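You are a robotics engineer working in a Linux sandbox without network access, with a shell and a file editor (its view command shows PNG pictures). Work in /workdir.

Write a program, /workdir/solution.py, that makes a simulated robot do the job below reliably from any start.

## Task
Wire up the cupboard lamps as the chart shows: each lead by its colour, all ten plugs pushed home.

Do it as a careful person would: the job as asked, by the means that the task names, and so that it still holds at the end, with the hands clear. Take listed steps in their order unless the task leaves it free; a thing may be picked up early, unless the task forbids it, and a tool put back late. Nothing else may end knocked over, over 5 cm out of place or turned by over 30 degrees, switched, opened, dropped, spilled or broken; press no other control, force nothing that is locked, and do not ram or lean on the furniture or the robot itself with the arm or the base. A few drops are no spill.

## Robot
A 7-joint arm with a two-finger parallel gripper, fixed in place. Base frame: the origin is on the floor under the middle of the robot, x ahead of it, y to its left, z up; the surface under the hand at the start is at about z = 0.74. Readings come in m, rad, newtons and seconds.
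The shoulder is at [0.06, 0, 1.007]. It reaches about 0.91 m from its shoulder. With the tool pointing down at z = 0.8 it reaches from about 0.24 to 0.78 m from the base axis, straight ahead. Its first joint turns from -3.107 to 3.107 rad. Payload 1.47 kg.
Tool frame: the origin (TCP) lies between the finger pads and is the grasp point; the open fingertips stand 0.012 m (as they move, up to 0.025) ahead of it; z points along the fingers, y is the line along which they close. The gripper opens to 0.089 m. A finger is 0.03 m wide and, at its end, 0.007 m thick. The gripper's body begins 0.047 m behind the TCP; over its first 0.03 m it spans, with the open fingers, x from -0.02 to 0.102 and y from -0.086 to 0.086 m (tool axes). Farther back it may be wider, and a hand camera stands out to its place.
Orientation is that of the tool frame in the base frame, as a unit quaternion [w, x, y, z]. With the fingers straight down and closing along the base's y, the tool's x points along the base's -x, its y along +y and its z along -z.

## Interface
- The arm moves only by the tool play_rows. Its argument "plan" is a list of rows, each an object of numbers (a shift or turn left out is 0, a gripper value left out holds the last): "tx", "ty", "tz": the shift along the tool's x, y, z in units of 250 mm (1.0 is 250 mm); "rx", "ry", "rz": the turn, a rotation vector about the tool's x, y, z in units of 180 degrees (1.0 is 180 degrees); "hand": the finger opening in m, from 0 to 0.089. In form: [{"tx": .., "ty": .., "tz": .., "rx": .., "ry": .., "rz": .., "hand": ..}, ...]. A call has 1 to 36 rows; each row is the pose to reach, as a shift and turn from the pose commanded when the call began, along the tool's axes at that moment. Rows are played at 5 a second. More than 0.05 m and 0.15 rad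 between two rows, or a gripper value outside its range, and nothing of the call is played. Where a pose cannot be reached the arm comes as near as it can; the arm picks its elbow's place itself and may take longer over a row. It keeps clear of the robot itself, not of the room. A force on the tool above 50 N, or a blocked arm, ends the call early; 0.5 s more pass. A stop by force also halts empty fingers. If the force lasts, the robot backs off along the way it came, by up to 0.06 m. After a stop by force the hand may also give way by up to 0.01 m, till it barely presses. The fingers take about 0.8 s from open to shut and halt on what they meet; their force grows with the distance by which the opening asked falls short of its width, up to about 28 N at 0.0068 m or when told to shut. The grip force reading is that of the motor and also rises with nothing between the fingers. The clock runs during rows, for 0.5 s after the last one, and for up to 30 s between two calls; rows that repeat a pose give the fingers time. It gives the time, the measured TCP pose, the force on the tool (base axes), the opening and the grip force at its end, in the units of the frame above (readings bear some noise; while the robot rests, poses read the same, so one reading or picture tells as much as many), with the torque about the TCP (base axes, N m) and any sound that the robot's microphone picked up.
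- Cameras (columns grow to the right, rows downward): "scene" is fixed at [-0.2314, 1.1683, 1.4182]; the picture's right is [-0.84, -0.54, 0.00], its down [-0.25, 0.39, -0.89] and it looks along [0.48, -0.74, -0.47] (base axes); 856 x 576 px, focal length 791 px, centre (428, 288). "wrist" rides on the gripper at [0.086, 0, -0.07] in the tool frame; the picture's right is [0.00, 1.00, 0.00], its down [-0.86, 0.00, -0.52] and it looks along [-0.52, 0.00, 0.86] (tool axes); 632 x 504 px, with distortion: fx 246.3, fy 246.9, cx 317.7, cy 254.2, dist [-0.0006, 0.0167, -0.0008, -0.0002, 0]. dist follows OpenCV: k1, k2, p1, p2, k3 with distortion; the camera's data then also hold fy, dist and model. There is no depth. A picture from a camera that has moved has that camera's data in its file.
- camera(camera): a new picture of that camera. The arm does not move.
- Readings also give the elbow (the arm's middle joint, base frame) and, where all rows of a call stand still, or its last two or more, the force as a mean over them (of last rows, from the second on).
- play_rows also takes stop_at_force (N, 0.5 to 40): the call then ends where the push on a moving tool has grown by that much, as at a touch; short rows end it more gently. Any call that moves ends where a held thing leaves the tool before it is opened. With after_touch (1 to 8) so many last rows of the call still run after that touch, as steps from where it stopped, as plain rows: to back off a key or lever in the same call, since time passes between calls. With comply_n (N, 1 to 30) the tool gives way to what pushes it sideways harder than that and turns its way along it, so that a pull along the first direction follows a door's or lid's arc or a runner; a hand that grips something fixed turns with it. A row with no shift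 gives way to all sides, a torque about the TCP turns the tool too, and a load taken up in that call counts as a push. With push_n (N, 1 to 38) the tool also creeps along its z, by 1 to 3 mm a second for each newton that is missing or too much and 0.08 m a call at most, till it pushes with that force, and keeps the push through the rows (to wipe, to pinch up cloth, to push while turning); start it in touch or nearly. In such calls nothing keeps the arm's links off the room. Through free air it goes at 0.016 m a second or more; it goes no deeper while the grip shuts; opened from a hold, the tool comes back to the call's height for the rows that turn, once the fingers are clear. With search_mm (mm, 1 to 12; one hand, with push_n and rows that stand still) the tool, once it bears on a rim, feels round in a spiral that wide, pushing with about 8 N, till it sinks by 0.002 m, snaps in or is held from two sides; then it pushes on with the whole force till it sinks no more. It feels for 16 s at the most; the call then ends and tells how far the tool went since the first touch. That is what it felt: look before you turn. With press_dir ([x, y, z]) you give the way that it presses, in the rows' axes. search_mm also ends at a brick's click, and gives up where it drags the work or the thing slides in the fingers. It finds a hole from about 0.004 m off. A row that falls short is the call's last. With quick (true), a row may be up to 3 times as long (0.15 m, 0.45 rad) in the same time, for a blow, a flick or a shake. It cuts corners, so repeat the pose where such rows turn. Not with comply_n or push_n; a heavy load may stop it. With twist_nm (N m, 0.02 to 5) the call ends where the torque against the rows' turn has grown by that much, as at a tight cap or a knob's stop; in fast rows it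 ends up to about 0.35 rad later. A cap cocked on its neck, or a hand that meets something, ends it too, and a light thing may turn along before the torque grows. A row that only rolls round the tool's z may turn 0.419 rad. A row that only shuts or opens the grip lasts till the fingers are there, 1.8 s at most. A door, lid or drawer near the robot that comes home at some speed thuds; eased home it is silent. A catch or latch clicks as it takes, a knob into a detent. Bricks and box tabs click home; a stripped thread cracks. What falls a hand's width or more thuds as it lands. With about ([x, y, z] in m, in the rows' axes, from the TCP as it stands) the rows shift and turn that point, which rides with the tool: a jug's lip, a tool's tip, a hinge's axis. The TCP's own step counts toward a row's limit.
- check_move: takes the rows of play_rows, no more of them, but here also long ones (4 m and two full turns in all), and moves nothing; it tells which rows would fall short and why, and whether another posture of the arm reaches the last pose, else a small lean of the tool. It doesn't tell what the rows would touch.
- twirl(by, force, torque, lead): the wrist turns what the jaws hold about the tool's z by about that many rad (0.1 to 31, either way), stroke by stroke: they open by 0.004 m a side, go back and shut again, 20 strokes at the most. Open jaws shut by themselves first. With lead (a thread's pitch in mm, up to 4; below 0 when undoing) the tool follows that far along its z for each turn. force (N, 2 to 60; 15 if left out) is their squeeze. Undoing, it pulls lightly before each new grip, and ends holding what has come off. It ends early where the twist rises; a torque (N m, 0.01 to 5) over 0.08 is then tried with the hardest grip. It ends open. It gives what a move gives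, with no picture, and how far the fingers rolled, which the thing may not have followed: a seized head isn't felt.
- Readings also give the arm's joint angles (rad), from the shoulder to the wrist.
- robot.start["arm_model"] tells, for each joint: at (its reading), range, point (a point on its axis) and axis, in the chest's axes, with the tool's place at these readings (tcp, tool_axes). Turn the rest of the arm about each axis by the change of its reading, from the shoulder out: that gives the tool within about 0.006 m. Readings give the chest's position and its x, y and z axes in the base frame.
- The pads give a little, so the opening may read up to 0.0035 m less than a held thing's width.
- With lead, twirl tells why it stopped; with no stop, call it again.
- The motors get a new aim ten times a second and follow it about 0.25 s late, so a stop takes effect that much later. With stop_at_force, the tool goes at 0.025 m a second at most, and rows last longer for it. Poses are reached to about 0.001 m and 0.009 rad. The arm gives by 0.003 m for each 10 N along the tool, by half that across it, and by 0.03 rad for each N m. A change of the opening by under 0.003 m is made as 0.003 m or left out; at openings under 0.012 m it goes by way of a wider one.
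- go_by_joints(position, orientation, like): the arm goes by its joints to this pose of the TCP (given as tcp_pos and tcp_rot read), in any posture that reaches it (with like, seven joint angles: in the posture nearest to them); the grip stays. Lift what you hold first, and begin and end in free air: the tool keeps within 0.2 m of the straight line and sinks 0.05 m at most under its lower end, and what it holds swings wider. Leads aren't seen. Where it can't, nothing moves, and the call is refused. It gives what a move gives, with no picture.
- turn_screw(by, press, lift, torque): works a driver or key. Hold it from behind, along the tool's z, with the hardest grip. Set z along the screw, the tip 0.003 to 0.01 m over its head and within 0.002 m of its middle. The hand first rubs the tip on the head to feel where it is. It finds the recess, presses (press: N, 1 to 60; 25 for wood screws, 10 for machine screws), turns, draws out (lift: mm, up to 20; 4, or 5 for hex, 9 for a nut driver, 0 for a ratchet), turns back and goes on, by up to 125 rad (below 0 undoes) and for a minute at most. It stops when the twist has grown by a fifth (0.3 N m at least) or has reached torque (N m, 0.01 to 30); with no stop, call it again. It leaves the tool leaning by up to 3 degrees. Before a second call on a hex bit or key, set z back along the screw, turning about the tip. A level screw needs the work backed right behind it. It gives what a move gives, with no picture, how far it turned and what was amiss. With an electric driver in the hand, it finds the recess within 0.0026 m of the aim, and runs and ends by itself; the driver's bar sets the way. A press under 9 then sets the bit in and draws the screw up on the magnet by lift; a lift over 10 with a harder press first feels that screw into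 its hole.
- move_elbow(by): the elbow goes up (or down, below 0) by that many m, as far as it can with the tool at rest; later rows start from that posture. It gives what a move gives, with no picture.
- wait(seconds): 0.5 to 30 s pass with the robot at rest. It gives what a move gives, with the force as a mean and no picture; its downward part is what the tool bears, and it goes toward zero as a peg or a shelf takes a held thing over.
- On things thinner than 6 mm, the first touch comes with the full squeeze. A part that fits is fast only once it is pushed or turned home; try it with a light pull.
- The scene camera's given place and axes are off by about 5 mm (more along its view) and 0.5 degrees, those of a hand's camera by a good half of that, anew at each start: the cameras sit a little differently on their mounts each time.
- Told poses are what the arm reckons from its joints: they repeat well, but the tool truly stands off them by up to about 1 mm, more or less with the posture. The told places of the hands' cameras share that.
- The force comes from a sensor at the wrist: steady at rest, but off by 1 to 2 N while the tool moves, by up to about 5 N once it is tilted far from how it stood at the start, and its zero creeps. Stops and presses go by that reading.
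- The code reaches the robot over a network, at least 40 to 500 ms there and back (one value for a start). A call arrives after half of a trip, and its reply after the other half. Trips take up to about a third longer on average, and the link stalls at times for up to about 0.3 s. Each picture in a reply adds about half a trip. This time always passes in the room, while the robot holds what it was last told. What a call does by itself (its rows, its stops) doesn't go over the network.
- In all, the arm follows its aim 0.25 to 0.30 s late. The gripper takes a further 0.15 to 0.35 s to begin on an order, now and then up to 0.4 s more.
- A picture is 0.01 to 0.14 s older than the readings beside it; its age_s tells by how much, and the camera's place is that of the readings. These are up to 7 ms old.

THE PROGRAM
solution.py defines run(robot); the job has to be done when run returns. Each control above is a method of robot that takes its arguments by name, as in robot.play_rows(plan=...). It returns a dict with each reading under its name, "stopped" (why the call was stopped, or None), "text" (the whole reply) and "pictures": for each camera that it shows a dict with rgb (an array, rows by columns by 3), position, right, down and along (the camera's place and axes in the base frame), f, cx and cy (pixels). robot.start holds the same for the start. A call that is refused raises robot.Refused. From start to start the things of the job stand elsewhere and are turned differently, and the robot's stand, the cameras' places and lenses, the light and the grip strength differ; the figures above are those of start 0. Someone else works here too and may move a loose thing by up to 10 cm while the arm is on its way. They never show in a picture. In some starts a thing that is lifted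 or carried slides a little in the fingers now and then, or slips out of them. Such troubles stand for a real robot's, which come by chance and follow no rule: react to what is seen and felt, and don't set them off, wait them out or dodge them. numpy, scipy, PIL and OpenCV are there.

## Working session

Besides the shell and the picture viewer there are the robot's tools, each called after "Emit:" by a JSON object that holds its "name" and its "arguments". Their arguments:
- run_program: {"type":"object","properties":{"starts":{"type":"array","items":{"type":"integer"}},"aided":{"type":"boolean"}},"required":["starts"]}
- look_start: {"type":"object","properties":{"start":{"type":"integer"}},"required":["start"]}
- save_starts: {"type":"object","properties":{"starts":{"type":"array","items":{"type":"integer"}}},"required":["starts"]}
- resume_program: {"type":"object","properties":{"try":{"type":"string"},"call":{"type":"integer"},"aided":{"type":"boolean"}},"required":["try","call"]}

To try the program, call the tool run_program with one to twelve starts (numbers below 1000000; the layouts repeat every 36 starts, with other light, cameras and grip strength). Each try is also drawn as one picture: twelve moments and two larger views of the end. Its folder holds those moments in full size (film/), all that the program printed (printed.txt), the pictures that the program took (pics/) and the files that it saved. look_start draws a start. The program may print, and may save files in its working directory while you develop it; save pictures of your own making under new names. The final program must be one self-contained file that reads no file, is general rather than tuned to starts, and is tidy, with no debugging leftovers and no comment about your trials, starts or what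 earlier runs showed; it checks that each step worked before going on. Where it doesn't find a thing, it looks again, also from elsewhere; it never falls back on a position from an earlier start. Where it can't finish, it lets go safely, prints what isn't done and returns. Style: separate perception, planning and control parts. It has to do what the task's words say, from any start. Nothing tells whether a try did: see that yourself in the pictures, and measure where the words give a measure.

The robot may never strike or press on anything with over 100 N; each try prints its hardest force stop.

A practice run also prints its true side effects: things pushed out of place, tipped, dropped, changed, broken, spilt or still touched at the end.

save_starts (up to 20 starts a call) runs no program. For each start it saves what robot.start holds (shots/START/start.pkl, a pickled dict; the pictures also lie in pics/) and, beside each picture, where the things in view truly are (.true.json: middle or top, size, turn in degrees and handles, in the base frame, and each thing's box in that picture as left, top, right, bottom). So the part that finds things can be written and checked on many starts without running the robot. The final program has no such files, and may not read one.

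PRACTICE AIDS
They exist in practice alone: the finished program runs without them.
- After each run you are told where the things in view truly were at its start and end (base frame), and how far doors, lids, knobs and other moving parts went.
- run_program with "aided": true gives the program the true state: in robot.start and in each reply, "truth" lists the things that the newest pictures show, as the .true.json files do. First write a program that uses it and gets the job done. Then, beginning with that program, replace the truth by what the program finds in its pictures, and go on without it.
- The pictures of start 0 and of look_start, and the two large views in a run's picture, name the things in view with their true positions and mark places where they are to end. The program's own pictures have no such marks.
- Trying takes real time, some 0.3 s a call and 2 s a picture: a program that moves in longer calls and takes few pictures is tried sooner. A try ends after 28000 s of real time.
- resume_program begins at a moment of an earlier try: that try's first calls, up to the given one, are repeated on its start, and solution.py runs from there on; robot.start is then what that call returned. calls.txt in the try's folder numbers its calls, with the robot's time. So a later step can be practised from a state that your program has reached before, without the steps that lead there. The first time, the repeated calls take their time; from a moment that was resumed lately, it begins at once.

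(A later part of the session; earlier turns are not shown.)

```bash
cd /workdir && cat src/50_work.py src/40_plan.py
```

```text
# ======================================================================================
# Planning: grasps, the order of work and where loose ends are laid
# ======================================================================================

STANDOFF = 0.016  # how far from home a plug waits in front of its socket
CARRY = 0.04  # how far above the sockets it is carried
HOVER = 0.055  # how far the hand stands back from a grasp
BEND = 0.035  # radius with which a cord droops
LEANS = [(0, 0), (0.18, 0), (0.32, 0), (0, 0.13), (0, -0.13), (0.2, 0.15), (0.2, -0.15), (0, 0.24), (0, -0.24),
         (-0.2, 0), (0.32, 0.24), (0.32, -0.24), (-0.2, 0.24), (-0.2, -0.24), (0.5, 0), (-0.4, 0)]  # pitch, roll


@dataclass
class Grasp:
    tool: Frame  # where the jaws close
    held: Frame  # the plug in the tool's frame
    cost: float

    def hover(self):
        return self.tool.offset((0, 0, -HOVER))


@dataclass
class Landing:
    socket: str  # for the lead's first plug
    frame: Frame  # where its second plug is laid
    cost: float


@dataclass
class Route:
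    """How a held plug gets to its socket: tool poses on which its cord may catch, and those that follow."""
    socket: str
    seat: Frame
    wary: list
    free: list


def fingertips():
    """The corners of the fingertips, open and shut on a plug."""
    return np.array([(x, side * (opening / 2 + out), fingertip_z(opening)) for x in (-0.015, 0.015)
                     for side in (-1, 1) for opening in (OPENING, 2 * PLUG_HALF) for out in (0, 0.007)])


def grasp_pose(frame, pitch, roll, floor):
    """The tool pose and the held plug's frame, with the fingers `floor` above the plug's underside.

    The fingers stay behind the plug's front, so that it can go all the way home.
    """
    yaw = heading(frame.R[:, 0])
    plug = Frame(frame.p, turn([0, 0, yaw]) @ turn([roll, 0, 0]))
    axes = tool_axes(yaw, roll, pitch)
    behind = 0.006 + 0.03 * max(0.0, -pitch)
    tool = Frame(plug.out([-behind, 0, 0]) - axes[:, 2] * fingertip_z(OPENING), axes)
    lowest = tool.out(fingertips())[:, 2].min()
    tool = tool.shifted(plug.R[:, 2] * (frame.p[2] - PLUG_HALF + floor - lowest) / np.cos(roll))
    return tool, tool.inverse() @ plug


def clutter(frame, taken):
    """The area (cm²) that other things take where the fingers come down beside a plug."""
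    along, across, _ = frame.into(taken).T
    return (between(along, -0.023, 0.011) & between(np.abs(across), 0.0095, 0.0195)).sum() * (100 * TableMap.STEP) ** 2


def before_seat(seat, held, back=STANDOFF, height=CARRY):
    """The tool pose with the held plug this far in front of and above its seat."""
    return seat.offset((-back, 0, 0)).shifted(UP * height) @ held.inverse()


def plan_insertion(kinematics, bench, socket, held):
    """The plug's frame when home, rolled as far as the arm's reach needs; None if it is out of reach."""
    for roll in (0, 0.12, -0.12, 0.24, -0.24, 0.36, -0.36, 0.5, -0.5):
        seat = bench.seat(socket).offset(rotvec=(roll, 0, 0))
        if all(kinematics.solve(pose) is not None for pose in (before_seat(seat, held, -0.004, 0.0), before_seat(seat, held))):
            return seat
    return None


def plan_grasp(kinematics, bench, frame, taken, others, sockets):
    """The most upright grasp of a lying plug that has room and that reaches one of the sockets, or None."""
    crowd = clutter(frame, taken)
    floor = 0.0045 if crowd > 0.12 else 0.001
    boxes = [plug_box(other.frame) for other in others if np.linalg.norm(other.frame.p - frame.p) > 0.008]
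    for pitch, roll in LEANS:
        tool, held = grasp_pose(frame, pitch, roll, floor if roll == 0 else min(floor, 0.003))
        grasp = Grasp(tool, held, 3 * abs(pitch) + 10 * abs(roll) + 2 * min(crowd, 1.5))
        way = [tool, tool.offset((0, 0, -0.025)), grasp.hover()]
        if (clearance(way, bench.boxes()) > 0.002 and clearance(way, boxes) > 0.0005
                and all(kinematics.solve(pose) is not None for pose in way[::2])
                and any(plan_insertion(kinematics, bench, socket, held) for socket in sockets)):
            return grasp
    return None


def plan_regrip(kinematics, bench, socket, gap):
    """The grasp of a plug that stands out of its socket by the gap, and that plug's frame when home; or None."""
    for pitch in (0.0, 0.18, 0.32):
        _, held = grasp_pose(bench.seat(socket), pitch, 0.0, 0.001)
        seat = plan_insertion(kinematics, bench, socket, held)
        if seat is not None:
            return Grasp(seat.offset((-gap, 0, 0)) @ held.inverse(), held, pitch), seat
    return None


def loop_distance(bench, colour, sockets, points):
    """How far points lie from the curve in which a lead will hang between its sockets."""
    a, b = sorted(SOCKETS[socket] for socket in sockets)
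    cord, span = LEAD_LENGTH[colour] + 2 * PLUG_TAIL, b - a
    sag = 0.5 * np.sqrt(max(cord ** 2 - span ** 2, 0.0))
    angles = np.linspace(0, np.pi, 40)
    curve = np.c_[a + span * (1 - np.cos(angles)) / 2, -0.038 - 0.7 * sag * np.sin(angles)]
    local = bench.rail.into(np.reshape(points, (-1, 3)))[:, :2]
    return np.linalg.norm(local[:, None] - curve, axis=2).min(axis=1)


def room_around(frame, taken):
    """How far the nearest other thing is from a plug lying here."""
    return plug_box(frame).distance(np.c_[taken[:, :2], np.full(len(taken), frame.p[2])]).min(initial=1.0)


def plan_landings(kinematics, bench, colour, sockets, taken, others):
    """The best places for a lead's second plug to wait in, while its first is in a socket."""
    options = []
    for (first, second), angle in product((sockets, sockets[::-1]), np.radians(np.arange(3, 62, 3))):
        side = np.sign(SOCKETS[second] - SOCKETS[first])

        def lying(root, slack, straightening):
            way, axis = (np.array([side * np.cos(a), -np.sin(a), 0]) for a in (angle, angle - straightening))
            place = np.array([SOCKETS[first], -root, PLUG_HALF]) + way * (LEAD_LENGTH[colour] - slack)
            return bench.rail.offset(place, (0, 0, heading(axis)))

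        laid, settled = lying(0.05, 0.04, 0.0), lying(0.072, 0.066, 0.2)  # the cord's bend at the socket shifts it
        rooms = np.array([room_around(settled, taken), -bench.rail.into(laid.p)[1] - 0.05,
                          bench.table_margin(settled.p) - 0.02])
        if rooms[1:].min() > 0.01:
            crowd = sum(np.exp(-plug_box(settled).distance(other.frame.p) / 0.025) for other in others)
            options.append((np.exp(-rooms / 0.022).sum() + 3 * crowd, first, second, laid, settled))
    landings = []
    for cost, first, second, laid, settled in sorted(options, key=lambda option: option[0]):
        if sum(landing.socket == first for landing in landings) < 4:
            grasp = plan_grasp(kinematics, bench, settled, taken[:0], [], [second])
            if grasp is not None and grasp.cost < 1.5:
                landings.append(Landing(first, laid, cost + 0.3 * grasp.cost))
    return sorted(landings, key=lambda landing: landing.cost)


def hanging(colour, spot, yaw, pitch):
    """The frame of a held plug when the tip of the lead's other plug hangs at the spot."""
    back = -PLUG_TAIL * np.cos(pitch) + BEND * (1 - np.sin(pitch))
    drop = LEAD_LENGTH[colour] - PLUG_TAIL * np.sin(pitch) + BEND * (np.cos(pitch) + pitch - np.pi / 2)
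    level = Frame(spot, turn([0, 0, yaw]))
    return level.offset((back, 0, drop), (0, -pitch, 0))


def plan_lay(kinematics, bench, colour, start, held, tail, landings):
    """The route that lifts a lead clear, moves it over a landing and lays it out towards its socket; or None.

    `tail` is where its other plug lies, if that is known.
    """
    def passable(*way):
        poses = [pose for a, b in zip(way, way[1:]) for pose in kinematics.blend(a, b, np.linspace(1, 0.2, 5))]
        return all(kinematics.solve(pose) is not None for pose in poses) and clearance(poses, bench.boxes()) > 0.008

    behind_rail = tail is None or max(bench.rail.into(start.p)[1], bench.rail.into(tail)[1]) > 0
    if tail is None:
        tail = (start @ held).out([-LEAD_LENGTH[colour] / 2, 0, 0])
    along, depth, _ = bench.rail.into((2 * start.p + tail) / 3)
    if bench.rail.into(start.p)[1] > 0:
        origin = bench.rail.out([along, RAIL_DEPTH[1] + 0.04, 0.1])
    else:
        origin = bench.rail.out([along, np.clip(depth, bench.top[0][1] + 0.09, -0.08), 0.1 if behind_rail else 0.04])
    inward = unit((kinematics.shoulder - start.p) * [1, 1, 0])
    rises = [start.shifted(UP * up + inward * near) for near, up in product((0.0, 0.03), (0.05, 0.12))]
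    rises = [rise for rise in rises if passable(start, rise)]
    for landing in landings:
        seat = plan_insertion(kinematics, bench, landing.socket, held)
        spot = landing.frame.out([PLUG_TIP, 0, 0])
        stages = [origin, np.r_[spot[:2], origin[2]], spot]
        yaws = (heading(-landing.frame.R[:, 0]), heading(bench.rail.R[:, 1]), kinematics.bearing(spot), None)
        for pitch, yaw in product((0, 0.5, 0.9, 1.3), yaws if seat else ()):
            hangs = [hanging(colour, stage, kinematics.bearing(stage) if yaw is None else yaw, pitch) @ held.inverse()
                     for stage in stages]
            if kinematics.solve(hangs[0]) is not None and passable(*hangs, before_seat(seat, held)):
                for rise in rises:
                    if passable(rise, hangs[0]):
                        return Route(landing.socket, seat, [rise, hangs[0]], [*hangs[1:], before_seat(seat, held)])
    return None


def plan_carry(kinematics, bench, socket, start, held):
    """The route of a lead's second plug to its socket, or None."""
    seat = plan_insertion(kinematics, bench, socket, held)
    if seat is None:
        return None
    goal = before_seat(seat, held)
    return Route(socket, seat, [raised(start, goal.p[2]), goal], [])


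def plan_parking(kinematics, bench, socket, held, taken):
    """The tool pose at which a held plug lies on the table near a socket, with as much room as may be."""
    options = []
    for shift, depth in product(np.arange(-0.06, 0.061, 0.015), np.arange(0.055, 0.13, 0.015)):
        frame = bench.rail.offset((SOCKETS[socket] + shift, -depth, PLUG_HALF), (0, 0, np.pi / 2))
        tool = frame @ held.inverse()
        awkward = clearance([tool], bench.boxes()) < 0.004 or kinematics.solve(tool) is None
        cost = np.exp(-room_around(frame, taken) / 0.015) + 3 * np.hypot(shift, depth - 0.07) + 10 * awkward
        options.append((cost, tool))
    return min(options, key=lambda option: option[0])[1]


class Chooser:
    """Picks the plug to take next, from those in sight, and plans its route."""

    def __init__(self, kinematics, bench, wiring, front, plugs):
        self.kinematics, self.bench, self.wiring, self.front, self.plugs = kinematics, bench, wiring, front, plugs
        self.planned = {}  # colour: landings

    def free_sockets(self, colour):
        return [socket for socket in self.wiring[colour] if socket not in self.bench.plugged]

    def landings(self, colour):
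        if colour not in self.planned:
            others, taken = [plug for plug in self.plugs if plug.colour != colour], self.front.taken(but=colour)
            self.planned[colour] = plan_landings(self.kinematics, self.bench, colour, self.wiring[colour], taken, others)
        return self.planned[colour]

    def route(self, plug, start, held):
        """The route of this plug, lifted to the tool pose `start`; or None."""
        sockets = self.free_sockets(plug.colour)
        if len(sockets) == 1:
            return plan_carry(self.kinematics, self.bench, sockets[0], start, held)
        tail = next((other.frame.p for other in self.plugs if other.colour == plug.colour and other is not plug), None)
        return plan_lay(self.kinematics, self.bench, plug.colour, start, held, tail, self.landings(plug.colour))

    def choose(self, candidates, taken, misses):
        """Begun leads come first, then short ones that have room to be laid and that will cover nothing."""
        ranked = []
        for plug in candidates:
            sockets = self.free_sockets(plug.colour)
            grasp = plan_grasp(self.kinematics, self.bench, plug.frame, taken, self.plugs, sockets)
            if grasp is None or (len(sockets) == 2 and not self.landings(plug.colour)):
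                continue
            cost = grasp.cost + 3 * misses(plug) + 10 * max(0.72 - plug.match, 0.0)
            if len(sockets) == 2:
                others = [other.frame.p for other in self.plugs if other.colour != plug.colour]
                covered = (loop_distance(self.bench, plug.colour, sockets, others) < 0.025).sum()
                cost += 20 * LEAD_LENGTH[plug.colour] + 1.5 * covered + 2 * self.landings(plug.colour)[0].cost
            ranked.append((cost, plug, grasp))
        for _, plug, grasp in sorted(ranked, key=lambda option: option[0]):
            if self.route(plug, grasp.hover(), grasp.held) is not None:
                return plug
        return None


# ======================================================================================
# Planning: the arm's reach and the hand's room
# ======================================================================================

FINGERS_DOWN = np.diag([1.0, -1.0, -1.0])
CAMERA_PLACE = np.array([0.086, 0.0, -0.07])
CAMERA_TILT = np.radians(31)


def tool_axes(yaw, roll=0.0, pitch=0.0):
    """Fingers down with the camera's side towards `yaw`; a pitch leans the fingers that way."""
    return turn([0, 0, yaw]) @ turn([roll, 0, 0]) @ turn([0, -pitch, 0]) @ FINGERS_DOWN


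class Kinematics:
    """The arm's joints, solved with the elbow up over the line from the shoulder to the wrist."""

    FREE = [0, 1, 3, 4, 5, 6]

    def __init__(self, start):
        model = start["arm_model"]
        chest = Frame(np.array(start["chest position"]), np.array(start["chest axes"]).T)
        self.zero = np.array(model["at"])
        self.points, self.axes = chest.out(model["point"]), unit(np.array(model["axis"]) @ chest.R.T)
        axes = Rotation.from_matrix(chest.R @ np.array(model["tool_axes"]).T).as_matrix()
        self.tool = Frame(chest.out(model["tcp"]), axes)
        self.shoulder = self.points[1]
        self.limits = np.array(model["range"]) + [0.05, -0.05]
        self.limits[3, 0] = 0.68  # the elbow stays bent
        self.limits[5, 0] = 0.12  # the wrist stays bent

    def bearing(self, point):
        return np.arctan2(point[1] - self.shoulder[1], point[0] - self.shoulder[0])

    def forward(self, joints):
        moved, points, axes = Frame(np.zeros(3), np.eye(3)), [], []
        for point, axis, change in zip(self.points, self.axes, joints - self.zero):
            points.append(moved.out(point))
            axes.append(moved.R @ axis)
            rotation = turn(axis * change)
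            moved = moved @ Frame(point - rotation @ point, rotation)
        return moved @ self.tool, np.array(points), np.array(axes)

    def solve(self, pose):
        """Joint angles for this tool pose, or None if it is out of easy reach."""
        if np.linalg.norm(pose.out([0, 0, -0.247]) - self.shoulder) > 0.73:
            return None
        _, _, _, yaw, _, _ = self.coordinates(pose)
        bearing = self.bearing(pose.p)
        joints = np.array([bearing, 0, 0, 2.0, 0, 1.1, np.clip(bearing - yaw, -3.0, 3.0)])
        for _ in range(25):
            tool, points, axes = self.forward(joints)
            error = np.r_[pose.p - tool.p, 0.3 * tool.R @ turn_between(tool.R, pose.R)]
            if np.linalg.norm(error) < 3e-4:
                return joints if np.all(between(joints, *self.limits.T)) else None
            jacobian = np.r_[np.cross(axes, tool.p - points).T, 0.3 * axes.T][:, self.FREE]
            change = jacobian.T @ np.linalg.solve(jacobian @ jacobian.T + 1e-4 * np.eye(6), error)
            joints[self.FREE] += change * min(1.0, 0.5 / np.abs(change).max())
        return None

    def coordinates(self, pose):
        """Place, yaw, roll and pitch; between two of these the last joint never meets its end."""
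        yaw, roll, pitch = Rotation.from_matrix(pose.R @ FINGERS_DOWN).as_euler("ZXY")
        bearing = self.bearing(pose.p)
        return np.r_[pose.p, bearing + wrap(yaw - bearing), roll, -pitch]

    def blend(self, a, b, shares):
        """Poses on the way from a to b."""
        first, last = self.coordinates(a), self.coordinates(b)
        return [Frame(c[:3], tool_axes(*c[3:])) for c in first + np.outer(shares, last - first)]


@lru_cache(maxsize=1)
def hand_points():
    """Points all over the gripper's surface, densest on the fingers."""
    points = []
    for part in hand_parts(OPENING):
        count = 7 if part[:, 2].max() > 0 else 5
        shares = np.linspace(0, 1, count)
        for level in shares:
            a, b, c, d = part[:4] + level * (part[4:] - part[:4])
            for u, v in product(shares, repeat=2):
                if level == 0 or u in (0, 1) or v in (0, 1):
                    points.append((1 - v) * (a + u * (b - a)) + v * (d + u * (c - d)))
    return np.array(points)


def clearance(poses, boxes):
    """The least distance of the gripper from the boxes, over these poses."""
    points = np.concatenate([pose.out(hand_points()) for pose in poses])
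    return min((box.distance(points).min() for box in boxes), default=np.inf)


def plan_view(kinematics, boxes, eye, target, yaws):
    """A tool pose with the camera at or near the eye and the target in open sight, or None.

    `yaws` are the preferred directions of the camera's side of the hand.
    """
    eye, target = np.array(eye, float), np.array(target, float)
    outward = kinematics.bearing(eye)
    easy = kinematics.shoulder + 0.5 * np.array([np.cos(outward), np.sin(outward), 0])
    for give in (0.0, 0.03, 0.06, 0.1, 0.15):
        place = eye + give * unit(np.r_[(easy - eye)[:2], 1e-6]) + UP * give / 2
        for yaw, pitch in product([*yaws, outward], (0.0, 0.25, 0.5, 0.75, 1.0, 1.25, -0.25)):
            axes = tool_axes(yaw, 0, pitch)
            pose = Frame(place - axes @ CAMERA_PLACE, axes)
            back, side, ahead = (target - place) @ axes @ turn([0, -CAMERA_TILT, 0]) * [-1, 1, 1]
            if not (between(back, -0.72 * ahead, 0.0) and abs(side) < 0.95 * ahead):
                continue
            if (pose.out(hand_points())[:, 2].min() > TABLE_Z + 0.05
                    and clearance([pose], boxes) > 0.015 and kinematics.solve(pose) is not None):
                return pose
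    return None


def raised(pose, height):
    return pose.shifted(UP * max(0.0, height - pose.p[2]))


def swing_is_free(kinematics, bench, joints, goal):
    """Whether the hand stays clear when all joints turn evenly from these angles to those of the goal."""
    last = kinematics.solve(goal)
    if last is None:
        return False
    poses = [kinematics.forward(angles)[0] for angles in np.linspace(joints, last, 15)]
    lowest = min(pose.out(hand_points())[:, 2].min() for pose in poses)
    return lowest > TABLE_Z + 0.075 and clearance(poses, bench.boxes()) > 0.025


def plan_travel(kinematics, bench, start, goal):
    """Waypoints that take the empty hand from one pose to another, over the rail and round the chart."""
    def free(route):
        poses = [pose for a, b in zip([start] + route, route) for pose in kinematics.blend(a, b, np.linspace(0, 1, 7))]
        return clearance(poses, bench.boxes()) >= min(0.015, at_ends - 0.001)

    at_ends = clearance([start, goal], bench.boxes())
    low = TABLE_Z + 0.085
    routes = [[raised(start, height), raised(goal, height), goal] for height in (low, low + 0.05)]
    if bench.rail is not None:
        def over_rail(pose):
            along, depth, _ = bench.rail.into(pose.p)
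            return raised(pose, low + 0.06).shifted(-bench.rail.R[:, 1] * max(0.0, depth - 0.02))
        routes.append([raised(start, low + 0.06), over_rail(start), over_rail(goal), raised(goal, low + 0.06), goal])
    return next(filter(free, routes), routes[-1])
```

```bash
cd /workdir && cat src/60_arm.py src/70_survey.py
```

```text
# ======================================================================================
# Control: the arm
# ======================================================================================

class Setback(Exception):
    """A step did not work; the job goes on from a new look."""


class Arm:
    """Moves the tool to poses in the base frame and keeps track of the commanded pose."""

    ROW_TIME, MOST_ROWS = 0.2, 36

    def __init__(self, robot):
        self.robot = robot
        self.kinematics = Kinematics(robot.start)
        self.snaps = self.knocks = 0  # how often a plug was heard to snap home, and a hard force stopped the arm
        self._take(robot.start)
        self.aim = self.pose

    def _take(self, reply):
        w, x, y, z = reply["tcp_rot"]
        self.reply = reply
        self.pose = Frame(np.array(reply["tcp_pos"], float), Rotation.from_quat([x, y, z, w]).as_matrix())
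        self.force = np.array(reply["ft_force"], float)
        self.width = float(reply["width"])
        self.joints = np.array(reply["joint angles"], float)
        self.snaps += any(line.startswith("heard") and "snap" in line for line in reply["text"].splitlines())
        self.knocks += "passed its limit" in (reply["stopped"] or "")

    def holding(self):
        """Whether the fingers are shut on something as wide as a plug."""
        return between(self.width, 0.0095, 0.016)

    def _play(self, poses, hand=None, free=True, **options):
        """Play one row for each pose; tells whether all of them were played and reached."""
        start, rows = self.aim, []
        for pose in poses:
            values = np.r_[start.into(pose.p) / 0.25, turn_between(start.R, pose.R) / np.pi]
            rows.append(dict(zip(("tx", "ty", "tz", "rx", "ry", "rz"), values.tolist())))
            if hand is not None:
                rows[-1]["hand"] = float(hand)
        self._take(self.robot.play_rows(plan=rows, **options))
        text = self.reply["text"]
        complete = not self.reply["stopped"] and "out of reach" not in text
        if complete:
            self.aim = poses[-1]
            if free:
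                self._reconcile()
        elif "on the row's line" in text and len(poses) > 1:
            way = np.array([start.p] + [pose.p for pose in poses])
            dense = np.concatenate([np.linspace(a, b, 20) for a, b in zip(way, way[1:])])
            nearest = np.argmin(np.linalg.norm(dense - self.pose.p, axis=1))
            self.aim = Frame(dense[nearest], poses[nearest // 20].R)
        else:
            self.aim = self.pose
        return complete

    def _reconcile(self):
        """In free air the tool stands where it is commanded to, but for a small scatter."""
        shift, rotvec = self.aim.into(self.pose.p), turn_between(self.aim.R, self.pose.R)
        trust = 1.0 if np.linalg.norm(shift) > 0.002 or np.linalg.norm(rotvec) > 0.02 else 0.25
        self.aim = self.aim.offset(trust * shift, trust * rotvec)

    def move(self, *waypoints, speed=0.2, turn_rate=0.65, hand=None, gently=False, free=True, **options):
        """Go through the waypoints (m/s, rad/s); `gently` eases in and out. Tells whether it got there."""
        poses, last = [], self.aim
        for waypoint in waypoints:
            change = self.kinematics.coordinates(waypoint) - self.kinematics.coordinates(last)
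            seconds = max(np.linalg.norm(change[:3]) / speed, np.linalg.norm(change[3:]) / turn_rate)
            if seconds > 0.02 or waypoint is waypoints[-1]:
                count = int(np.ceil(seconds * (1.6 if gently else 1.0) / self.ROW_TIME + 1e-6))
                shares = np.arange(1, count + 1) / count
                poses += self.kinematics.blend(last, waypoint, 0.5 - 0.5 * np.cos(np.pi * shares) if gently else shares)
                last = waypoint
        poses.append(poses[-1])
        while poses:
            count = 1
            while (count < min(len(poses), self.MOST_ROWS)
                   and np.linalg.norm(turn_between(self.aim.R, poses[count].R)) < 2.8):
                count += 1
            if not self._play(poses[:count], hand, free and count == len(poses), **options):
                return False
            poses = poses[count:]
        return True

    def grip(self, opening):
        self._play([self.aim], opening, free=False)

    def nudge(self, aim):
        """One short row, in touch with something."""
        self._play([aim], free=False)

    def feel_for_hole(self, direction):
        """Press lightly this way and spiral till what is held sinks in."""
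        self._play([self.aim] * 3, free=False, push_n=8, search_mm=7, press_dir=(direction @ self.aim.R).tolist())
        self.aim = self.pose

    def swing_to(self, pose):
        """Go by the joints, ending with the elbow up. Tells whether that was possible."""
        joints = self.kinematics.solve(pose)
        if joints is None:
            return False
        x, y, z, w = Rotation.from_matrix(pose.R).as_quat().tolist()
        try:
            self._take(self.robot.go_by_joints(position=pose.p.tolist(), orientation=[w, x, y, z], like=joints.tolist()))
        except self.robot.Refused:
            return False
        self.aim = self.pose if self.reply["stopped"] else pose
        return not self.reply["stopped"]

    def elbow_strayed(self):
        return abs(self.joints[2]) > 0.4

    def picture(self):
        return self.robot.camera(camera="wrist")["pictures"]["wrist"]


# ======================================================================================
# Control: looking
# ======================================================================================

class Eyes:
    """Takes wrist pictures from chosen places, and surveys the bench."""

    def __init__(self, arm):
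        self.arm, self.bench = arm, Bench()
        self.mount = np.zeros(6)
        self.told_mounts = []

    def snap(self):
        """A view from where the hand is."""
        picture = self.arm.picture()
        told = View(picture, self.arm.pose, self.arm.width, self.bench, self.mount).told
        self.told_mounts.append(self.arm.pose.inverse() @ told)
        in_hand = Frame(np.mean([m.p for m in self.told_mounts], axis=0),
                        Rotation.from_matrix([m.R for m in self.told_mounts]).mean().as_matrix())
        return View(picture, told @ in_hand.inverse(), self.arm.width, self.bench, self.mount)

    def travel(self, pose):
        """Take the empty hand to a pose; tells whether it got there."""
        arm = self.arm
        joints = arm.kinematics.solve(pose)
        if joints is None:
            return False
        change = np.abs(joints - arm.joints)
        if arm.elbow_strayed() or change[0] > 0.3 or change[6] > 1.0:
            self._swing_near(pose)
        if np.linalg.norm(arm.aim.p - pose.p) < 0.001 and np.linalg.norm(turn_between(arm.aim.R, pose.R)) < 0.01:
            return True
        return arm.move(*plan_travel(arm.kinematics, self.bench, arm.aim, pose), hand=OPENING)

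    def _swing_near(self, pose):
        """Go by the joints to the pose or above it, if need be by way of a pose near the robot."""
        arm, kinematics = self.arm, self.arm.kinematics

        def drawn_in(pose):
            bearing = kinematics.bearing(pose.p)
            place = kinematics.shoulder + [0.36 * np.cos(bearing), 0.36 * np.sin(bearing), -0.03]
            return Frame(place, tool_axes(kinematics.coordinates(pose)[3]))

        def swing(*goals):
            return any(swing_is_free(kinematics, self.bench, arm.joints, goal) and arm.swing_to(goal) for goal in goals)

        above = [raised(pose, TABLE_Z + height) for height in (0.125, 0.18)]
        if arm.aim.p[2] < TABLE_Z + 0.12:
            arm.move(raised(arm.aim, TABLE_Z + 0.125))
        if not swing(*above):
            if not swing(drawn_in(pose), drawn_in(arm.aim)):
                arm.move(*plan_travel(kinematics, self.bench, arm.aim, drawn_in(arm.aim)))
            swing(*above, drawn_in(pose))

    def look(self, eye, target, yaws=None):
        """A view of the target from about the eye's place, or None."""
        if yaws is None:
            yaws = [self.arm.kinematics.coordinates(self.arm.aim)[3], self.facing()]
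        pose = plan_view(self.arm.kinematics, self.bench.boxes(), eye, target, yaws)
        return self.snap() if pose is not None and self.travel(pose) else None

    def look_along(self, stations, yaws=None):
        """Views for (eye, target) pairs in the rail frame, beginning at the nearer end."""
        pairs = [self.bench.rail.out(pair) for pair in stations]
        if np.linalg.norm(pairs[-1][0] - self.arm.aim.p) < np.linalg.norm(pairs[0][0] - self.arm.aim.p):
            pairs.reverse()
        return [view for view in (self.look(eye, target, yaws) for eye, target in pairs) if view is not None]

    def facing(self):
        """The yaw that points into the sockets."""
        return heading(self.bench.rail.R[:, 1])

    def survey(self):
        """Find the rail and its sockets, the table's edges and the chart."""
        views = []
        for ahead in (0.47, 0.56, 0.38):
            views += self._look_from_above(ahead)
            self.bench.rail = None
            self.bench.rail = find_rail([view.renewed(self.mount) for view in views])
            if self.bench.rail is not None and self._measure_sockets():
                break
        else:
            raise Setback("the rail and its sockets were not found")
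        views = [view.renewed(self.mount) for view in views]
        self.bench.top = find_table(views, self.bench)
        self.bench.chart = find_chart(views, self.bench)

    def locate_chart(self):
        for depth in (0.06, 0.0):
            views = self.look_along([((x, depth, 0.4), (x, 0.18, 0)) for x in (0.08, 0.32, 0.56)], [self.facing()])
            chart = find_chart(views, self.bench) if views else None
            if chart is not None:
                self.bench.chart = chart
                return
        raise Setback("the chart was not found")

    def read_chart(self):
        """The wiring that the chart shows."""
        for attempt, eye in enumerate([(0, 0.2, 0.3), (0, 0.3, 0.25), (0.06, 0.16, 0.33), (-0.06, 0.24, 0.26)] * 2):
            if self.bench.chart is None or attempt in (2, 4):
                self.locate_chart()
            sheet = self.bench.chart_sheet()
            view = self.look(sheet.out(eye), sheet.out([0, 0.16, 0]), [self.facing()])
            wiring = view and read_chart(view, sheet)
            if wiring:
                return wiring
        raise Setback("the chart could not be read")

    def _look_from_above(self, ahead):
        poses = [Frame(np.array([ahead, side, TABLE_Z + 0.33]), tool_axes(0, 0, CAMERA_TILT)) for side in (0.45, 0.17, -0.11)]
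        poses = [pose for pose in poses if self.arm.kinematics.solve(pose) is not None]
        if self.arm.aim.p[1] < 0.17:
            poses.reverse()
        self.arm.move(raised(self.arm.aim, TABLE_Z + 0.33), hand=OPENING)
        return [self.snap() for pose in poses if self.travel(pose)]

    def _measure_sockets(self):
        """Look at the sockets with the hand turned three ways, which also shows how the camera sits."""
        views = []
        for depth, height in ((-0.10, 0.16), (-0.12, 0.19)):
            for yaw, shift in ((1.9, -0.03), (-1.9, 0.03)):
                stations = [((x + shift, depth, height), (x, 0, SOCKET_HEIGHT)) for x in (0.07, 0.28, 0.54)]
                views += self.look_along(stations, [self.facing() + yaw, self.facing() + 0.75 * yaw])
            self.bench.rail, self.mount, sound = fit_sockets(views, self.bench.rail, self.mount)
            if sound:
                return True
        return False

    def inspect_socket(self, socket):
        """How far the plug in a socket stands out from home, seen from close by; None if it isn't there."""
        seat = self.bench.seat(socket)
        for eye in ((-0.015, 0, 0.16), (-0.03, 0.04, 0.17)):
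            view = self.look(seat.out(eye), seat.p, [self.facing()])
            gap = view and socket_gap([view], self.bench, socket)
            if gap is not None:
                return gap
        return None

    def withdraw(self):
        """Leave the open hand well above the bench."""
        self.arm.move(raised(self.arm.aim, TABLE_Z + 0.2), speed=0.025, hand=OPENING, stop_at_force=10)

    def map_front(self, shift=0.0):
        """A map of the table between the rail and the robot."""
        stations = [((x + shift, -0.04, 0.29), (x + shift, -0.11, 0)) for x in (-0.06, 0.17, 0.4, 0.63)]
        (left, front), (right, _) = self.bench.top
        return self._map(self.look_along(stations, [self.facing()]), (left, right), (front, 0.1))

    def map_back(self, shift=0.0):
        """A map of the table behind the rail."""
        self.locate_chart()
        stations = [((x + shift, 0.15, 0.3), (x + shift, 0.16, 0)) for x in (-0.02, 0.2, 0.42, 0.64)]
        (left, _), (right, back) = self.bench.top
        return self._map(self.look_along(stations, [self.facing()]), (left, right), (0.0, back))

    def _map(self, views, x_span, y_span):
        if not views:
            raise Setback("no viewpoint could be reached")
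        return TableMap(views, self.bench.rail, x_span, y_span, PLUG_HALF)
```

```bash
cd /workdir && cat src/30_plugs.py; cat dev/x5.py dev/x4.py dev/x3.py dev/hook.py dev/traces.py
```

```text
# ======================================================================================
# Perception: plugs and cords
# ======================================================================================

@dataclass
class Plug:
    colour: str
    frame: Frame
    match: float  # how well the pictures agree with it, 0 to 1


def round_part(*rings):
    """Corners of a round part along the plug's axis, from (x, radius) pairs."""
    angles = np.linspace(0, 2 * np.pi, 10, endpoint=False)
    return np.array([(x, radius * np.cos(a), radius * np.sin(a)) for x, radius in rings for a in angles])


PLUG_BODY = np.array(list(product((-PLUG_FRONT, PLUG_FRONT), *[(-PLUG_HALF, PLUG_HALF)] * 2)))
PLUG_BOOT = round_part((-PLUG_FRONT, 0.0042), (PLUG_TAIL, 0.0028))
PLUG_BARREL = round_part((PLUG_FRONT, 0.00275), (PLUG_TIP, 0.00275))
CORD_ROOT = round_part((PLUG_TAIL, 0.003), (PLUG_TAIL - 0.012, 0.007))


def hull_distance(corners, pixels):
    """Signed distance of pixels from the convex hull of projected corners."""
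    hull = corners[cv2.convexHull(corners.astype(np.float32), returnPoints=False)[:, 0]]
    edges = np.roll(hull, -1, axis=0) - hull
    normals = edges[:, ::-1] * [1, -1] / (np.linalg.norm(edges, axis=1, keepdims=True) + 1e-9)
    return (pixels @ normals.T - (hull * normals).sum(axis=1)).max(axis=1)


def plug_distance(view, frame, pixels, parts=(PLUG_BODY, PLUG_BOOT)):
    return np.min([hull_distance(view.project(frame.out(part)), pixels) for part in parts], axis=0)


def pixels_around(view, frame, margin):
    """The pixels (x, y) of the picture in a box round the plug."""
    corners = view.project(frame.out(np.r_[PLUG_BODY, PLUG_BARREL, CORD_ROOT]))
    low = np.clip(corners.min(axis=0) - margin, 0, view.shape[::-1]).astype(int)
    high = np.clip(corners.max(axis=0) + margin, 0, view.shape[::-1]).astype(int)
    return np.mgrid[low[0]:high[0], low[1]:high[1]].reshape(2, -1).T


def outline_samples(view, colour, frame, band):
    """The telling pixels within a band (m) of the plug's outline, and the evidence in them."""
    width = band * view.focal[0] / np.linalg.norm(frame.p - view.camera.p)
    pixels = pixels_around(view, frame, width)
    if len(pixels):
        gap = plug_distance(view, frame, pixels)
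        vague = (plug_distance(view, frame, pixels, (PLUG_BARREL, CORD_ROOT)) < 1.5) & (gap > -1.5)
        telling = view.telling(colour, frame.p)[pixels[:, 1], pixels[:, 0]]
        pixels = pixels[(np.abs(gap) < width) & ~vague & telling]
    return pixels, view.evidence[colour][pixels[:, 1], pixels[:, 0]]


def fit_plug(views, colour, guess, spread=(0.01, 0.01, 0.0003, 0.01, 0.01, 0.4)):
    """Fit a plug's outline in all views; `spread` is how far the guess may be off along and about its axes."""
    spread = np.r_[spread, 0.4]
    x = np.zeros(7)  # shift, turn, and how many pixels the outline looks too wide
    for band, softness in ((0.007, 3.0), (0.005, 1.5), (0.003, 1.2)):
        samples = [(view, *outline_samples(view, colour, guess.offset(x[:3], x[3:6]), band)) for view in views]
        samples = [sample for sample in samples if len(sample[1]) > 30]
        if not samples:
            return Plug(colour, guess, 0.0)

        def errors(x):
            frame = guess.offset(x[:3], x[3:6])
            misses = [0.5 - 0.5 * np.tanh((plug_distance(view, frame, pixels) - x[6]) / softness) - seen
                      for view, pixels, seen in samples]
            return np.r_[np.concatenate(misses), 0.5 * x / spread]

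        x = least_squares(lambda u: errors(u * spread), x / spread, xtol=1e-3, ftol=1e-3, max_nfev=20).x * spread
    frame = guess.offset(x[:3], x[3:6])
    return Plug(colour, frame, agreement(views, colour, frame))


def mean_over(views, images, masks, frame, xs, ys, z=0.0):
    """The mean of the images on a patch of the plug's frame, or nan where too little of it shows."""
    values, seen = mosaic(views, images, masks, grid(frame, xs, ys, z))
    return float(values[seen].mean()) if seen.mean() > 0.3 else np.nan


def agreement(views, colour, frame):
    """How much of the plug's body shows its colour, less what spills out at its sides."""
    inside, outside = [], []
    for view in views:
        pixels = pixels_around(view, frame, 8)
        distance = np.linalg.norm(frame.p - view.camera.p)
        pixels = pixels[view.telling(colour, frame.p)[pixels[:, 1], pixels[:, 0]]]
        if len(pixels):
            gap = plug_distance(view, frame, pixels) * distance / view.focal[0]
            seen = view.evidence[colour][pixels[:, 1], pixels[:, 0]]
            inside.extend(seen[gap < -0.001])
            outside.extend(seen[between(gap, 0.0015, 0.004)])
    return float(np.mean(inside) - np.mean(outside)) if len(inside) > 40 and len(outside) > 20 else 0.0


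def shade_of(views, frame):
    """Black or grey, by how dark the plug's body and boot are; None for a shadow, which keeps the wood's hue."""
    images, masks = [view.darkness for view in views], [view.on_table for view in views]
    patch = np.linspace(-0.012, 0.012, 9), np.linspace(-0.005, 0.005, 5)
    if mean_over(views, [np.clip(view.paleness, -1, 2) for view in views], masks, frame, *patch) < 0.3:
        return None
    body = mean_over(views, images, masks, frame, *patch)
    boot = mean_over(views, images, masks, frame, np.linspace(-0.024, -0.016, 5), np.linspace(-0.001, 0.001, 3))
    return "black" if np.nan_to_num(body, nan=boot) + np.nan_to_num(boot, nan=body) > 0.9 else "grey"


def cord_follows(views, colour, frame):
    """How surely a cord of this colour leaves the plug's tail, -1 to 1; below 0 it leaves at the front."""
    images = [view.evidence[colour] for view in views]
    masks = [view.telling(colour, frame.p) for view in views]

    def unbroken(way):
        points = grid(frame, way * np.linspace(0.016, 0.04, 17), np.linspace(-0.005, 0.005, 11), -0.001)
        values, seen = mosaic(views, images, masks, points)
        across = np.where(seen.all(axis=0), values[..., 0].max(axis=0), 0.5)
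        return np.minimum.accumulate(np.minimum(1.5 * across, 1)).mean()

    return unbroken(-1) - unbroken(1)


def identify_plug(views, colour, guess):
    """Fit a plug near the guess, either way round, and tell black from grey and from a shadow."""
    fits = [fit_plug(views, colour, frame) for frame in (guess, guess.offset(rotvec=(0, 0, np.pi)))]
    plug = max(fits, key=lambda fit: fit.match + 0.3 * cord_follows(views, colour, fit.frame))
    if colour in ("black", "grey"):
        shade = shade_of(views, plug.frame)
        if shade is None:
            return Plug(colour, plug.frame, 0.0)
        if shade != colour:
            plug = fit_plug(views, shade, plug.frame)
    plug.match += 0.3 * min(cord_follows(views, colour, plug.frame) - 0.5, 0.0)
    return plug


class TableMap:
    """The evidence of each colour, seen from above, over a patch of the table."""

    STEP = 0.0015

    def __init__(self, views, frame, x_span, y_span, height):
        self.views, self.frame = views, frame
        self.xs, self.ys = np.arange(*x_span, self.STEP), np.arange(*y_span, self.STEP)
        self.points = grid(frame, self.xs, self.ys, height)
        self.layers = {colour: self._layer(colour, [view.evidence[colour] for view in views]) for colour in COLOURS}

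    def _layer(self, colour, images):
        return mosaic(self.views, images, [view.telling(colour) for view in self.views], self.points)[0][..., 0]

    def taken(self, but=None):
        """The points of the table on which something lies, but for the lead of one colour."""
        dark = self._layer("black", [view.darkness for view in self.views]) > 0.38
        layers = dict(self.layers, black=self.layers["black"] * dark,
                      grey=self.layers["grey"] * ~maximum_filter(dark, 5))
        return self.points[np.max([layers[colour] for colour in COLOURS if colour != but], axis=0) > 0.35]

    def plug_guesses(self, colour):
        """Frames of the blobs that have a plug's size, best first."""
        offsets = np.arange(-14, 15) * self.STEP
        x, y = np.meshgrid(offsets, offsets)
        angles = np.radians(np.arange(0, 180, 10))
        scores = []
        for angle in angles:
            along, across = np.abs(x * np.cos(angle) + y * np.sin(angle)), np.abs(y * np.cos(angle) - x * np.sin(angle))
            body, beside = (along < 0.014) & (across < 0.0055), (along < 0.018) & between(across, 0.0085, 0.012)
            kernel = body / body.sum() - 0.6 * beside / beside.sum()
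            scores.append(cv2.filter2D(self.layers[colour], -1, kernel.astype(np.float32)))
        best, turned = np.max(scores, axis=0), np.argmax(scores, axis=0)
        best = best + 0.02 * blur(best, 3)
        peaks = np.argwhere((best == maximum_filter(best, 11)) & (best > 0.52))
        peaks = sorted(map(tuple, peaks), key=lambda peak: -best[peak])
        return [Frame(np.r_[self.points[peak][:2], TABLE_Z + PLUG_HALF], self.frame.R @ turn([0, 0, angles[turned[peak]]]))
                for peak in peaks]


def find_plugs(table_map, loose):
    """The plugs on the map; `loose` tells how many of each colour are not in a socket."""
    plugs = []
    for colour in sorted({"black" if colour == "grey" else colour for colour in loose if loose[colour]}):
        for guess in table_map.plug_guesses(colour)[:12]:
            views = sorted(table_map.views, key=lambda view: np.linalg.norm(view.camera.p - guess.p))[:3]
            plugs.append(identify_plug(views, colour, guess))
    distinct = []
    for plug in sorted(plugs, key=lambda plug: -plug.match):
        if (plug.match > 0.5 and sum(other.colour == plug.colour for other in distinct) < loose[plug.colour]
                and all(plug_box(other.frame).distance(plug.frame.p) > 0.002 for other in distinct)):
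            distinct.append(plug)
    return distinct


def find_catch(views, chart, colour):
    """Where a cord runs in under the chart's foot, to come out at its side (along the foot); None if none does."""
    images, masks = [view.evidence[colour] for view in views], [view.telling(colour) for view in views]

    def cord_on(xs, ys):
        points = grid(chart, xs, ys, 0.003)
        return chart.into(points[mosaic(views, images, masks, points)[0][..., 0] > 0.4])

    half = CHART_WIDTH / 2
    for side in (-1, 1):
        beside = cord_on(side * (half + np.array([0.014, 0.016, 0.018])), np.arange(-0.06, CHART_BASE, 0.001))
        before = cord_on(side * np.arange(0.0, half, 0.001), [-0.014, -0.012])
        if len(beside) > 3 and len(before) > 3:
            a, b = before[np.argmax(side * before[:, 0])], np.median(beside, axis=0)
            crossing = a[0] + (b[0] - a[0]) * a[1] / min(a[1] - b[1], -1e-6)
            if side * crossing < half - 0.003:
                return crossing
    return None


def socket_gap(views, bench, socket):
    """How far the plug in a socket stands out from home; None if no plug of its colour shows there."""
    seat = bench.seat(socket)
    views = sorted(views, key=lambda view: np.linalg.norm(view.camera.p - seat.p))[:2]
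    plug = fit_plug(views, bench.plugged[socket], seat.offset((-0.002, 0, 0)), (0.005, 0.0005, 0.0005, 0.1, 0.01, 0.01))
    gap = -seat.into(plug.frame.p)[0]
    return max(gap, 0.0) if plug.match > 0.4 and gap < PLUG_TIP - PLUG_FRONT else None


def run(robot):
    job = resumed_job(robot); arm, hand, b = job.arm, job.hand, job.bench
    C = b.chart; held = Frame(np.array([0.0063, 0, 0.0243]), turn([np.pi, 0, 0]))
    tail = (arm.pose @ held).out([PLUG_TAIL, 0, 0]); c = C.out([0.185, 0, 0.003]); L = np.linalg.norm(tail - c)
    R = arm.aim.R; off = arm.aim.p - tail; dlog('* L', L)
    def at(x, y, z): return Frame(C.out([x, y, z]) + off, R)
    arm.move(arm.aim.shifted(UP * 0.01)); report(job, 'start'); d = 0.027
    for k in range(5):
        arm.move(at(0.235 + 0.5 * L, 0.0, 0.7 * L), speed=0.05)
        arm.move(at(0.235 + 0.6 * L, 0.0, 0.8 * L), speed=0.02); report(job, 'B')
        arm.move(at(0.235 + 0.3 * L, -0.02, 0.4 * L), at(0.22, -0.028, 0.02), speed=0.05); report(job, 'over')
        for t in (0.21, 0.185):
            arm.move(at(t - (L - d - 0.015), -0.028, 0.018), speed=0.015); report(job, 'A %.3f' % t)
        job.eyes.snap()
        arm.move(at(0.21, -0.028, 0.04), speed=0.05); d = max(0, d - 0.012)
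    arm.move(at(0.3, 0.01, 0.008), speed=0.05)
    arm.grip(OPENING); arm.move(arm.aim.offset((0, 0, -0.08)))
    job.eyes.look(C.out([0.25, -0.1, 0.2]), C.out([0.2, 0, 0]))
def report(job, tag):
    arm, b = job.arm, job.bench
    arm._take(arm.robot.wait(seconds=0.5))
    arm.robot.camera(camera='scene'); tr = arm.robot.truth or []
    tr = tr['things'] if isinstance(tr, dict) else tr
    s = [(t['name'][:4], np.round(b.chart.into(t['centre']) * 1000).astype(int).tolist()[:2], t.get('yaw') if 'chart' in t['name'] else '') for t in tr if 'chart' in t['name'] or t['name'] == 'blue plug']
    dlog('*', tag, 'tcp', np.round(1000 * b.chart.into(arm.pose.p)), 'F', np.round(arm.force @ b.chart.R, 1), s)
def run(robot):
    job = Job(robot); eyes, hand, arm, b = job.eyes, job.hand, job.arm, job.bench
    eyes.survey(); job.wiring = eyes.read_chart()
    back = eyes.map_back()
    plugs = find_plugs(back, Counter(blue=2))
    dlog('chart', _fmt(b.chart), [b.chart.into(p.frame.p) for p in plugs])
    for eye in ((0.30, -0.03, 0.14), (0.18, -0.08, 0.14)):
        eyes.look(b.chart.out(eye), b.chart.out([0.2, 0, 0]))
    plug = max(plugs, key=lambda p: b.chart.into(p.frame.p)[0])
    grasp = hand.approach(plug, plugs, job.wiring['blue'])
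    hand.grip(grasp)
    dlog('held', hand.held.p, Rotation.from_matrix(hand.held.R).as_rotvec())

# ---- dev hook ----
import pickle as _pk, time as _tm, traceback as _tb
_LOG = open('log.txt', 'w'); _VIEWS = []; _STATE = {}
def dlog(*a):
    print(*[np.round(x, 4).tolist() if isinstance(x, np.ndarray) else (round(float(x), 4) if isinstance(x, (float, np.floating)) else x) for x in a], file=_LOG, flush=True)
class _Spy:
    def __init__(s, r): s._r = r; s.start = r.start; s.Refused = r.Refused; s.n = 0; s.truth = None
    def __getattr__(s, name):
        f = getattr(s._r, name)
        def g(**k):
            s.n += 1
            try: o = f(**k)
            except Exception as e:
                dlog('#%d' % s.n, name, 'REFUSED', e); raise
            if name == 'camera': s.truth = o.get('truth')
            else:
                ex = [l[:150] for l in o['text'].split('\n') if not l.startswith(('clock','tcp_','chest','elbow','joints allow','width','finger_f','ft_f','moment','joint ang','mean force'))]
                dlog('  #%d' % s.n, name[:4], len(k.get('plan', [])), {a: b for a, b in k.items() if a in ('stop_at_force',)} or '', 't', o.get('clock'), o.get('tcp_pos'), 'ypr', np.round(np.degrees((Rotation.from_quat(np.roll(o['tcp_rot'], -1)) * Rotation.from_matrix(FINGERS_DOWN)).as_euler('ZYX')), 1), 'F', o.get('ft_force'), 'w', o.get('width'), 'q', np.round(o.get('joint angles', []), 1), ex or '')
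            return o
        return g
_snap = Eyes.snap
def _snap2(self):
    v = _snap(self); v.index = len(_VIEWS); pic = dict(v.picture); pic['rgb'] = cv2.imencode('.png', pic['rgb'])[1]
    _VIEWS.append(dict(picture=pic, tool=(v.tool.p, v.tool.R), opening=v.opening, truth=self.arm.robot.truth, call=self.arm.robot.n)); _STATE['eyes'] = self
    dlog('  #%d view %d' % (self.arm.robot.n, v.index))
    return v
Eyes.snap = _snap2
def _save():
    e = _STATE.get('eyes')
    if e is None: return
    b = e.bench; fr = lambda f: None if f is None else (f.p, f.R)
    _pk.dump(dict(views=_VIEWS, mount=e.mount, rail=fr(b.rail), chart=fr(b.chart), top=b.top, extra={k: v for k, v in _STATE.items() if k != 'eyes'}), open('data.pkl', 'wb'))
_run = run
def run(robot):
    t = _tm.time(); c = _tm.process_time()
    try: _run(_Spy(robot))
    except Exception:
        dlog(_tb.format_exc()); print(_tb.format_exc()[-600:])
    finally:
        dlog('real', _tm.time() - t, 'cpu', _tm.process_time() - c, 'rss', __import__('resource').getrusage(0).ru_maxrss // 1024); _save()
def _fmt(x):
    if isinstance(x, Frame): return 'F(%s ypr%s)' % (np.round(x.p, 4).tolist(), np.degrees(Rotation.from_matrix(x.R).as_euler('ZYX')).round(0).tolist())
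    if isinstance(x, Plug): return '%s %s m%.2f' % (x.colour, _fmt(x.frame), x.match)
    if isinstance(x, Landing): return 'L(%s %s c%.2f)' % (x.socket, _fmt(x.frame), x.cost)
    if isinstance(x, Route): return 'R(%s %s %s)' % (x.socket, _fmt(x.wary), _fmt(x.free))
    if isinstance(x, Grasp): return 'G(%s c%.1f)' % (_fmt(x.tool), x.cost)
    if isinstance(x, (list, tuple)): return '[' + ', '.join(_fmt(y) for y in x[:12]) + ']'
    if isinstance(x, np.ndarray): return str(np.round(x, 4).tolist()) if x.size < 8 else 'arr'
    if isinstance(x, (float, np.floating)): return '%.4f' % x
    if isinstance(x, (str, int, bool, np.bool_, dict, type(None))): return str(x)
    return '_'
def _trace(owner, name, args=None):
    f = globals()[name] if owner is None else getattr(owner, name)
    static = owner is not None and isinstance(owner.__dict__[name], staticmethod)
    def g(*a, **k):
        shown = ' '.join(_fmt(a[i]) for i in (args or ()) if i < len(a))
        try: r = f(*a, **k)
        except Setback as e:
            dlog('!', name, shown, 'SETBACK', e); raise
        dlog('>', name, shown, '->', _fmt(r)); return r
    if owner is None: globals()[name] = g
    else: setattr(owner, name, staticmethod(g) if static else g)
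exec(TRACES) if 'TRACES' in globals() else None

TRACES = '''
for o, n, a in [(Eyes,'read_chart',()), (None,'find_plugs',()), (Hand,'_recognise',()), (Hand,'approach',(1,)), (None,'plan_lay',(2,)), (None,'plan_landings',(2,)), (Mating,'enter',()), (Mating,'push_home',()), (Mating,'pull',(1,)), (Arm,'feel_for_hole',()), (Hand,'insert',(1,)), (Job,'step',()), (Hand,'put_down',(1,)), (Job,'check_sockets',()), (Eyes,'inspect_socket',(1,)), (Job,'press_home',(1,2)), (Job,'unplug',(1,2))]:
    _trace(o, n, a)
_steer = Mating.steer
def _steer2(self, push):
    _steer(self, push); f = self.seat.inverse() @ self.arm.pose @ self.held
    dlog('~', round(push), np.round(1000 * f.out([PLUG_TIP, 0, 0]) - [14, 0, 0], 1), np.round(self.load(), 1), 'S' * (self.arm.snaps - self.snaps))
Mating.steer = _steer2
_lift = Hand.lift
def _lift2(self):
    _lift(self); v = self.eyes.snap(); _STATE.setdefault('held', {})[v.index] = (self.held.p, self.held.R)
Hand.lift = _lift2
_insert = Hand.insert
def _insert2(self, seat):
    v = self.eyes.snap(); _STATE.setdefault('held', {})[v.index] = (self.held.p, self.held.R)
    return _insert(self, seat)
Hand.insert = _insert2
'''
```

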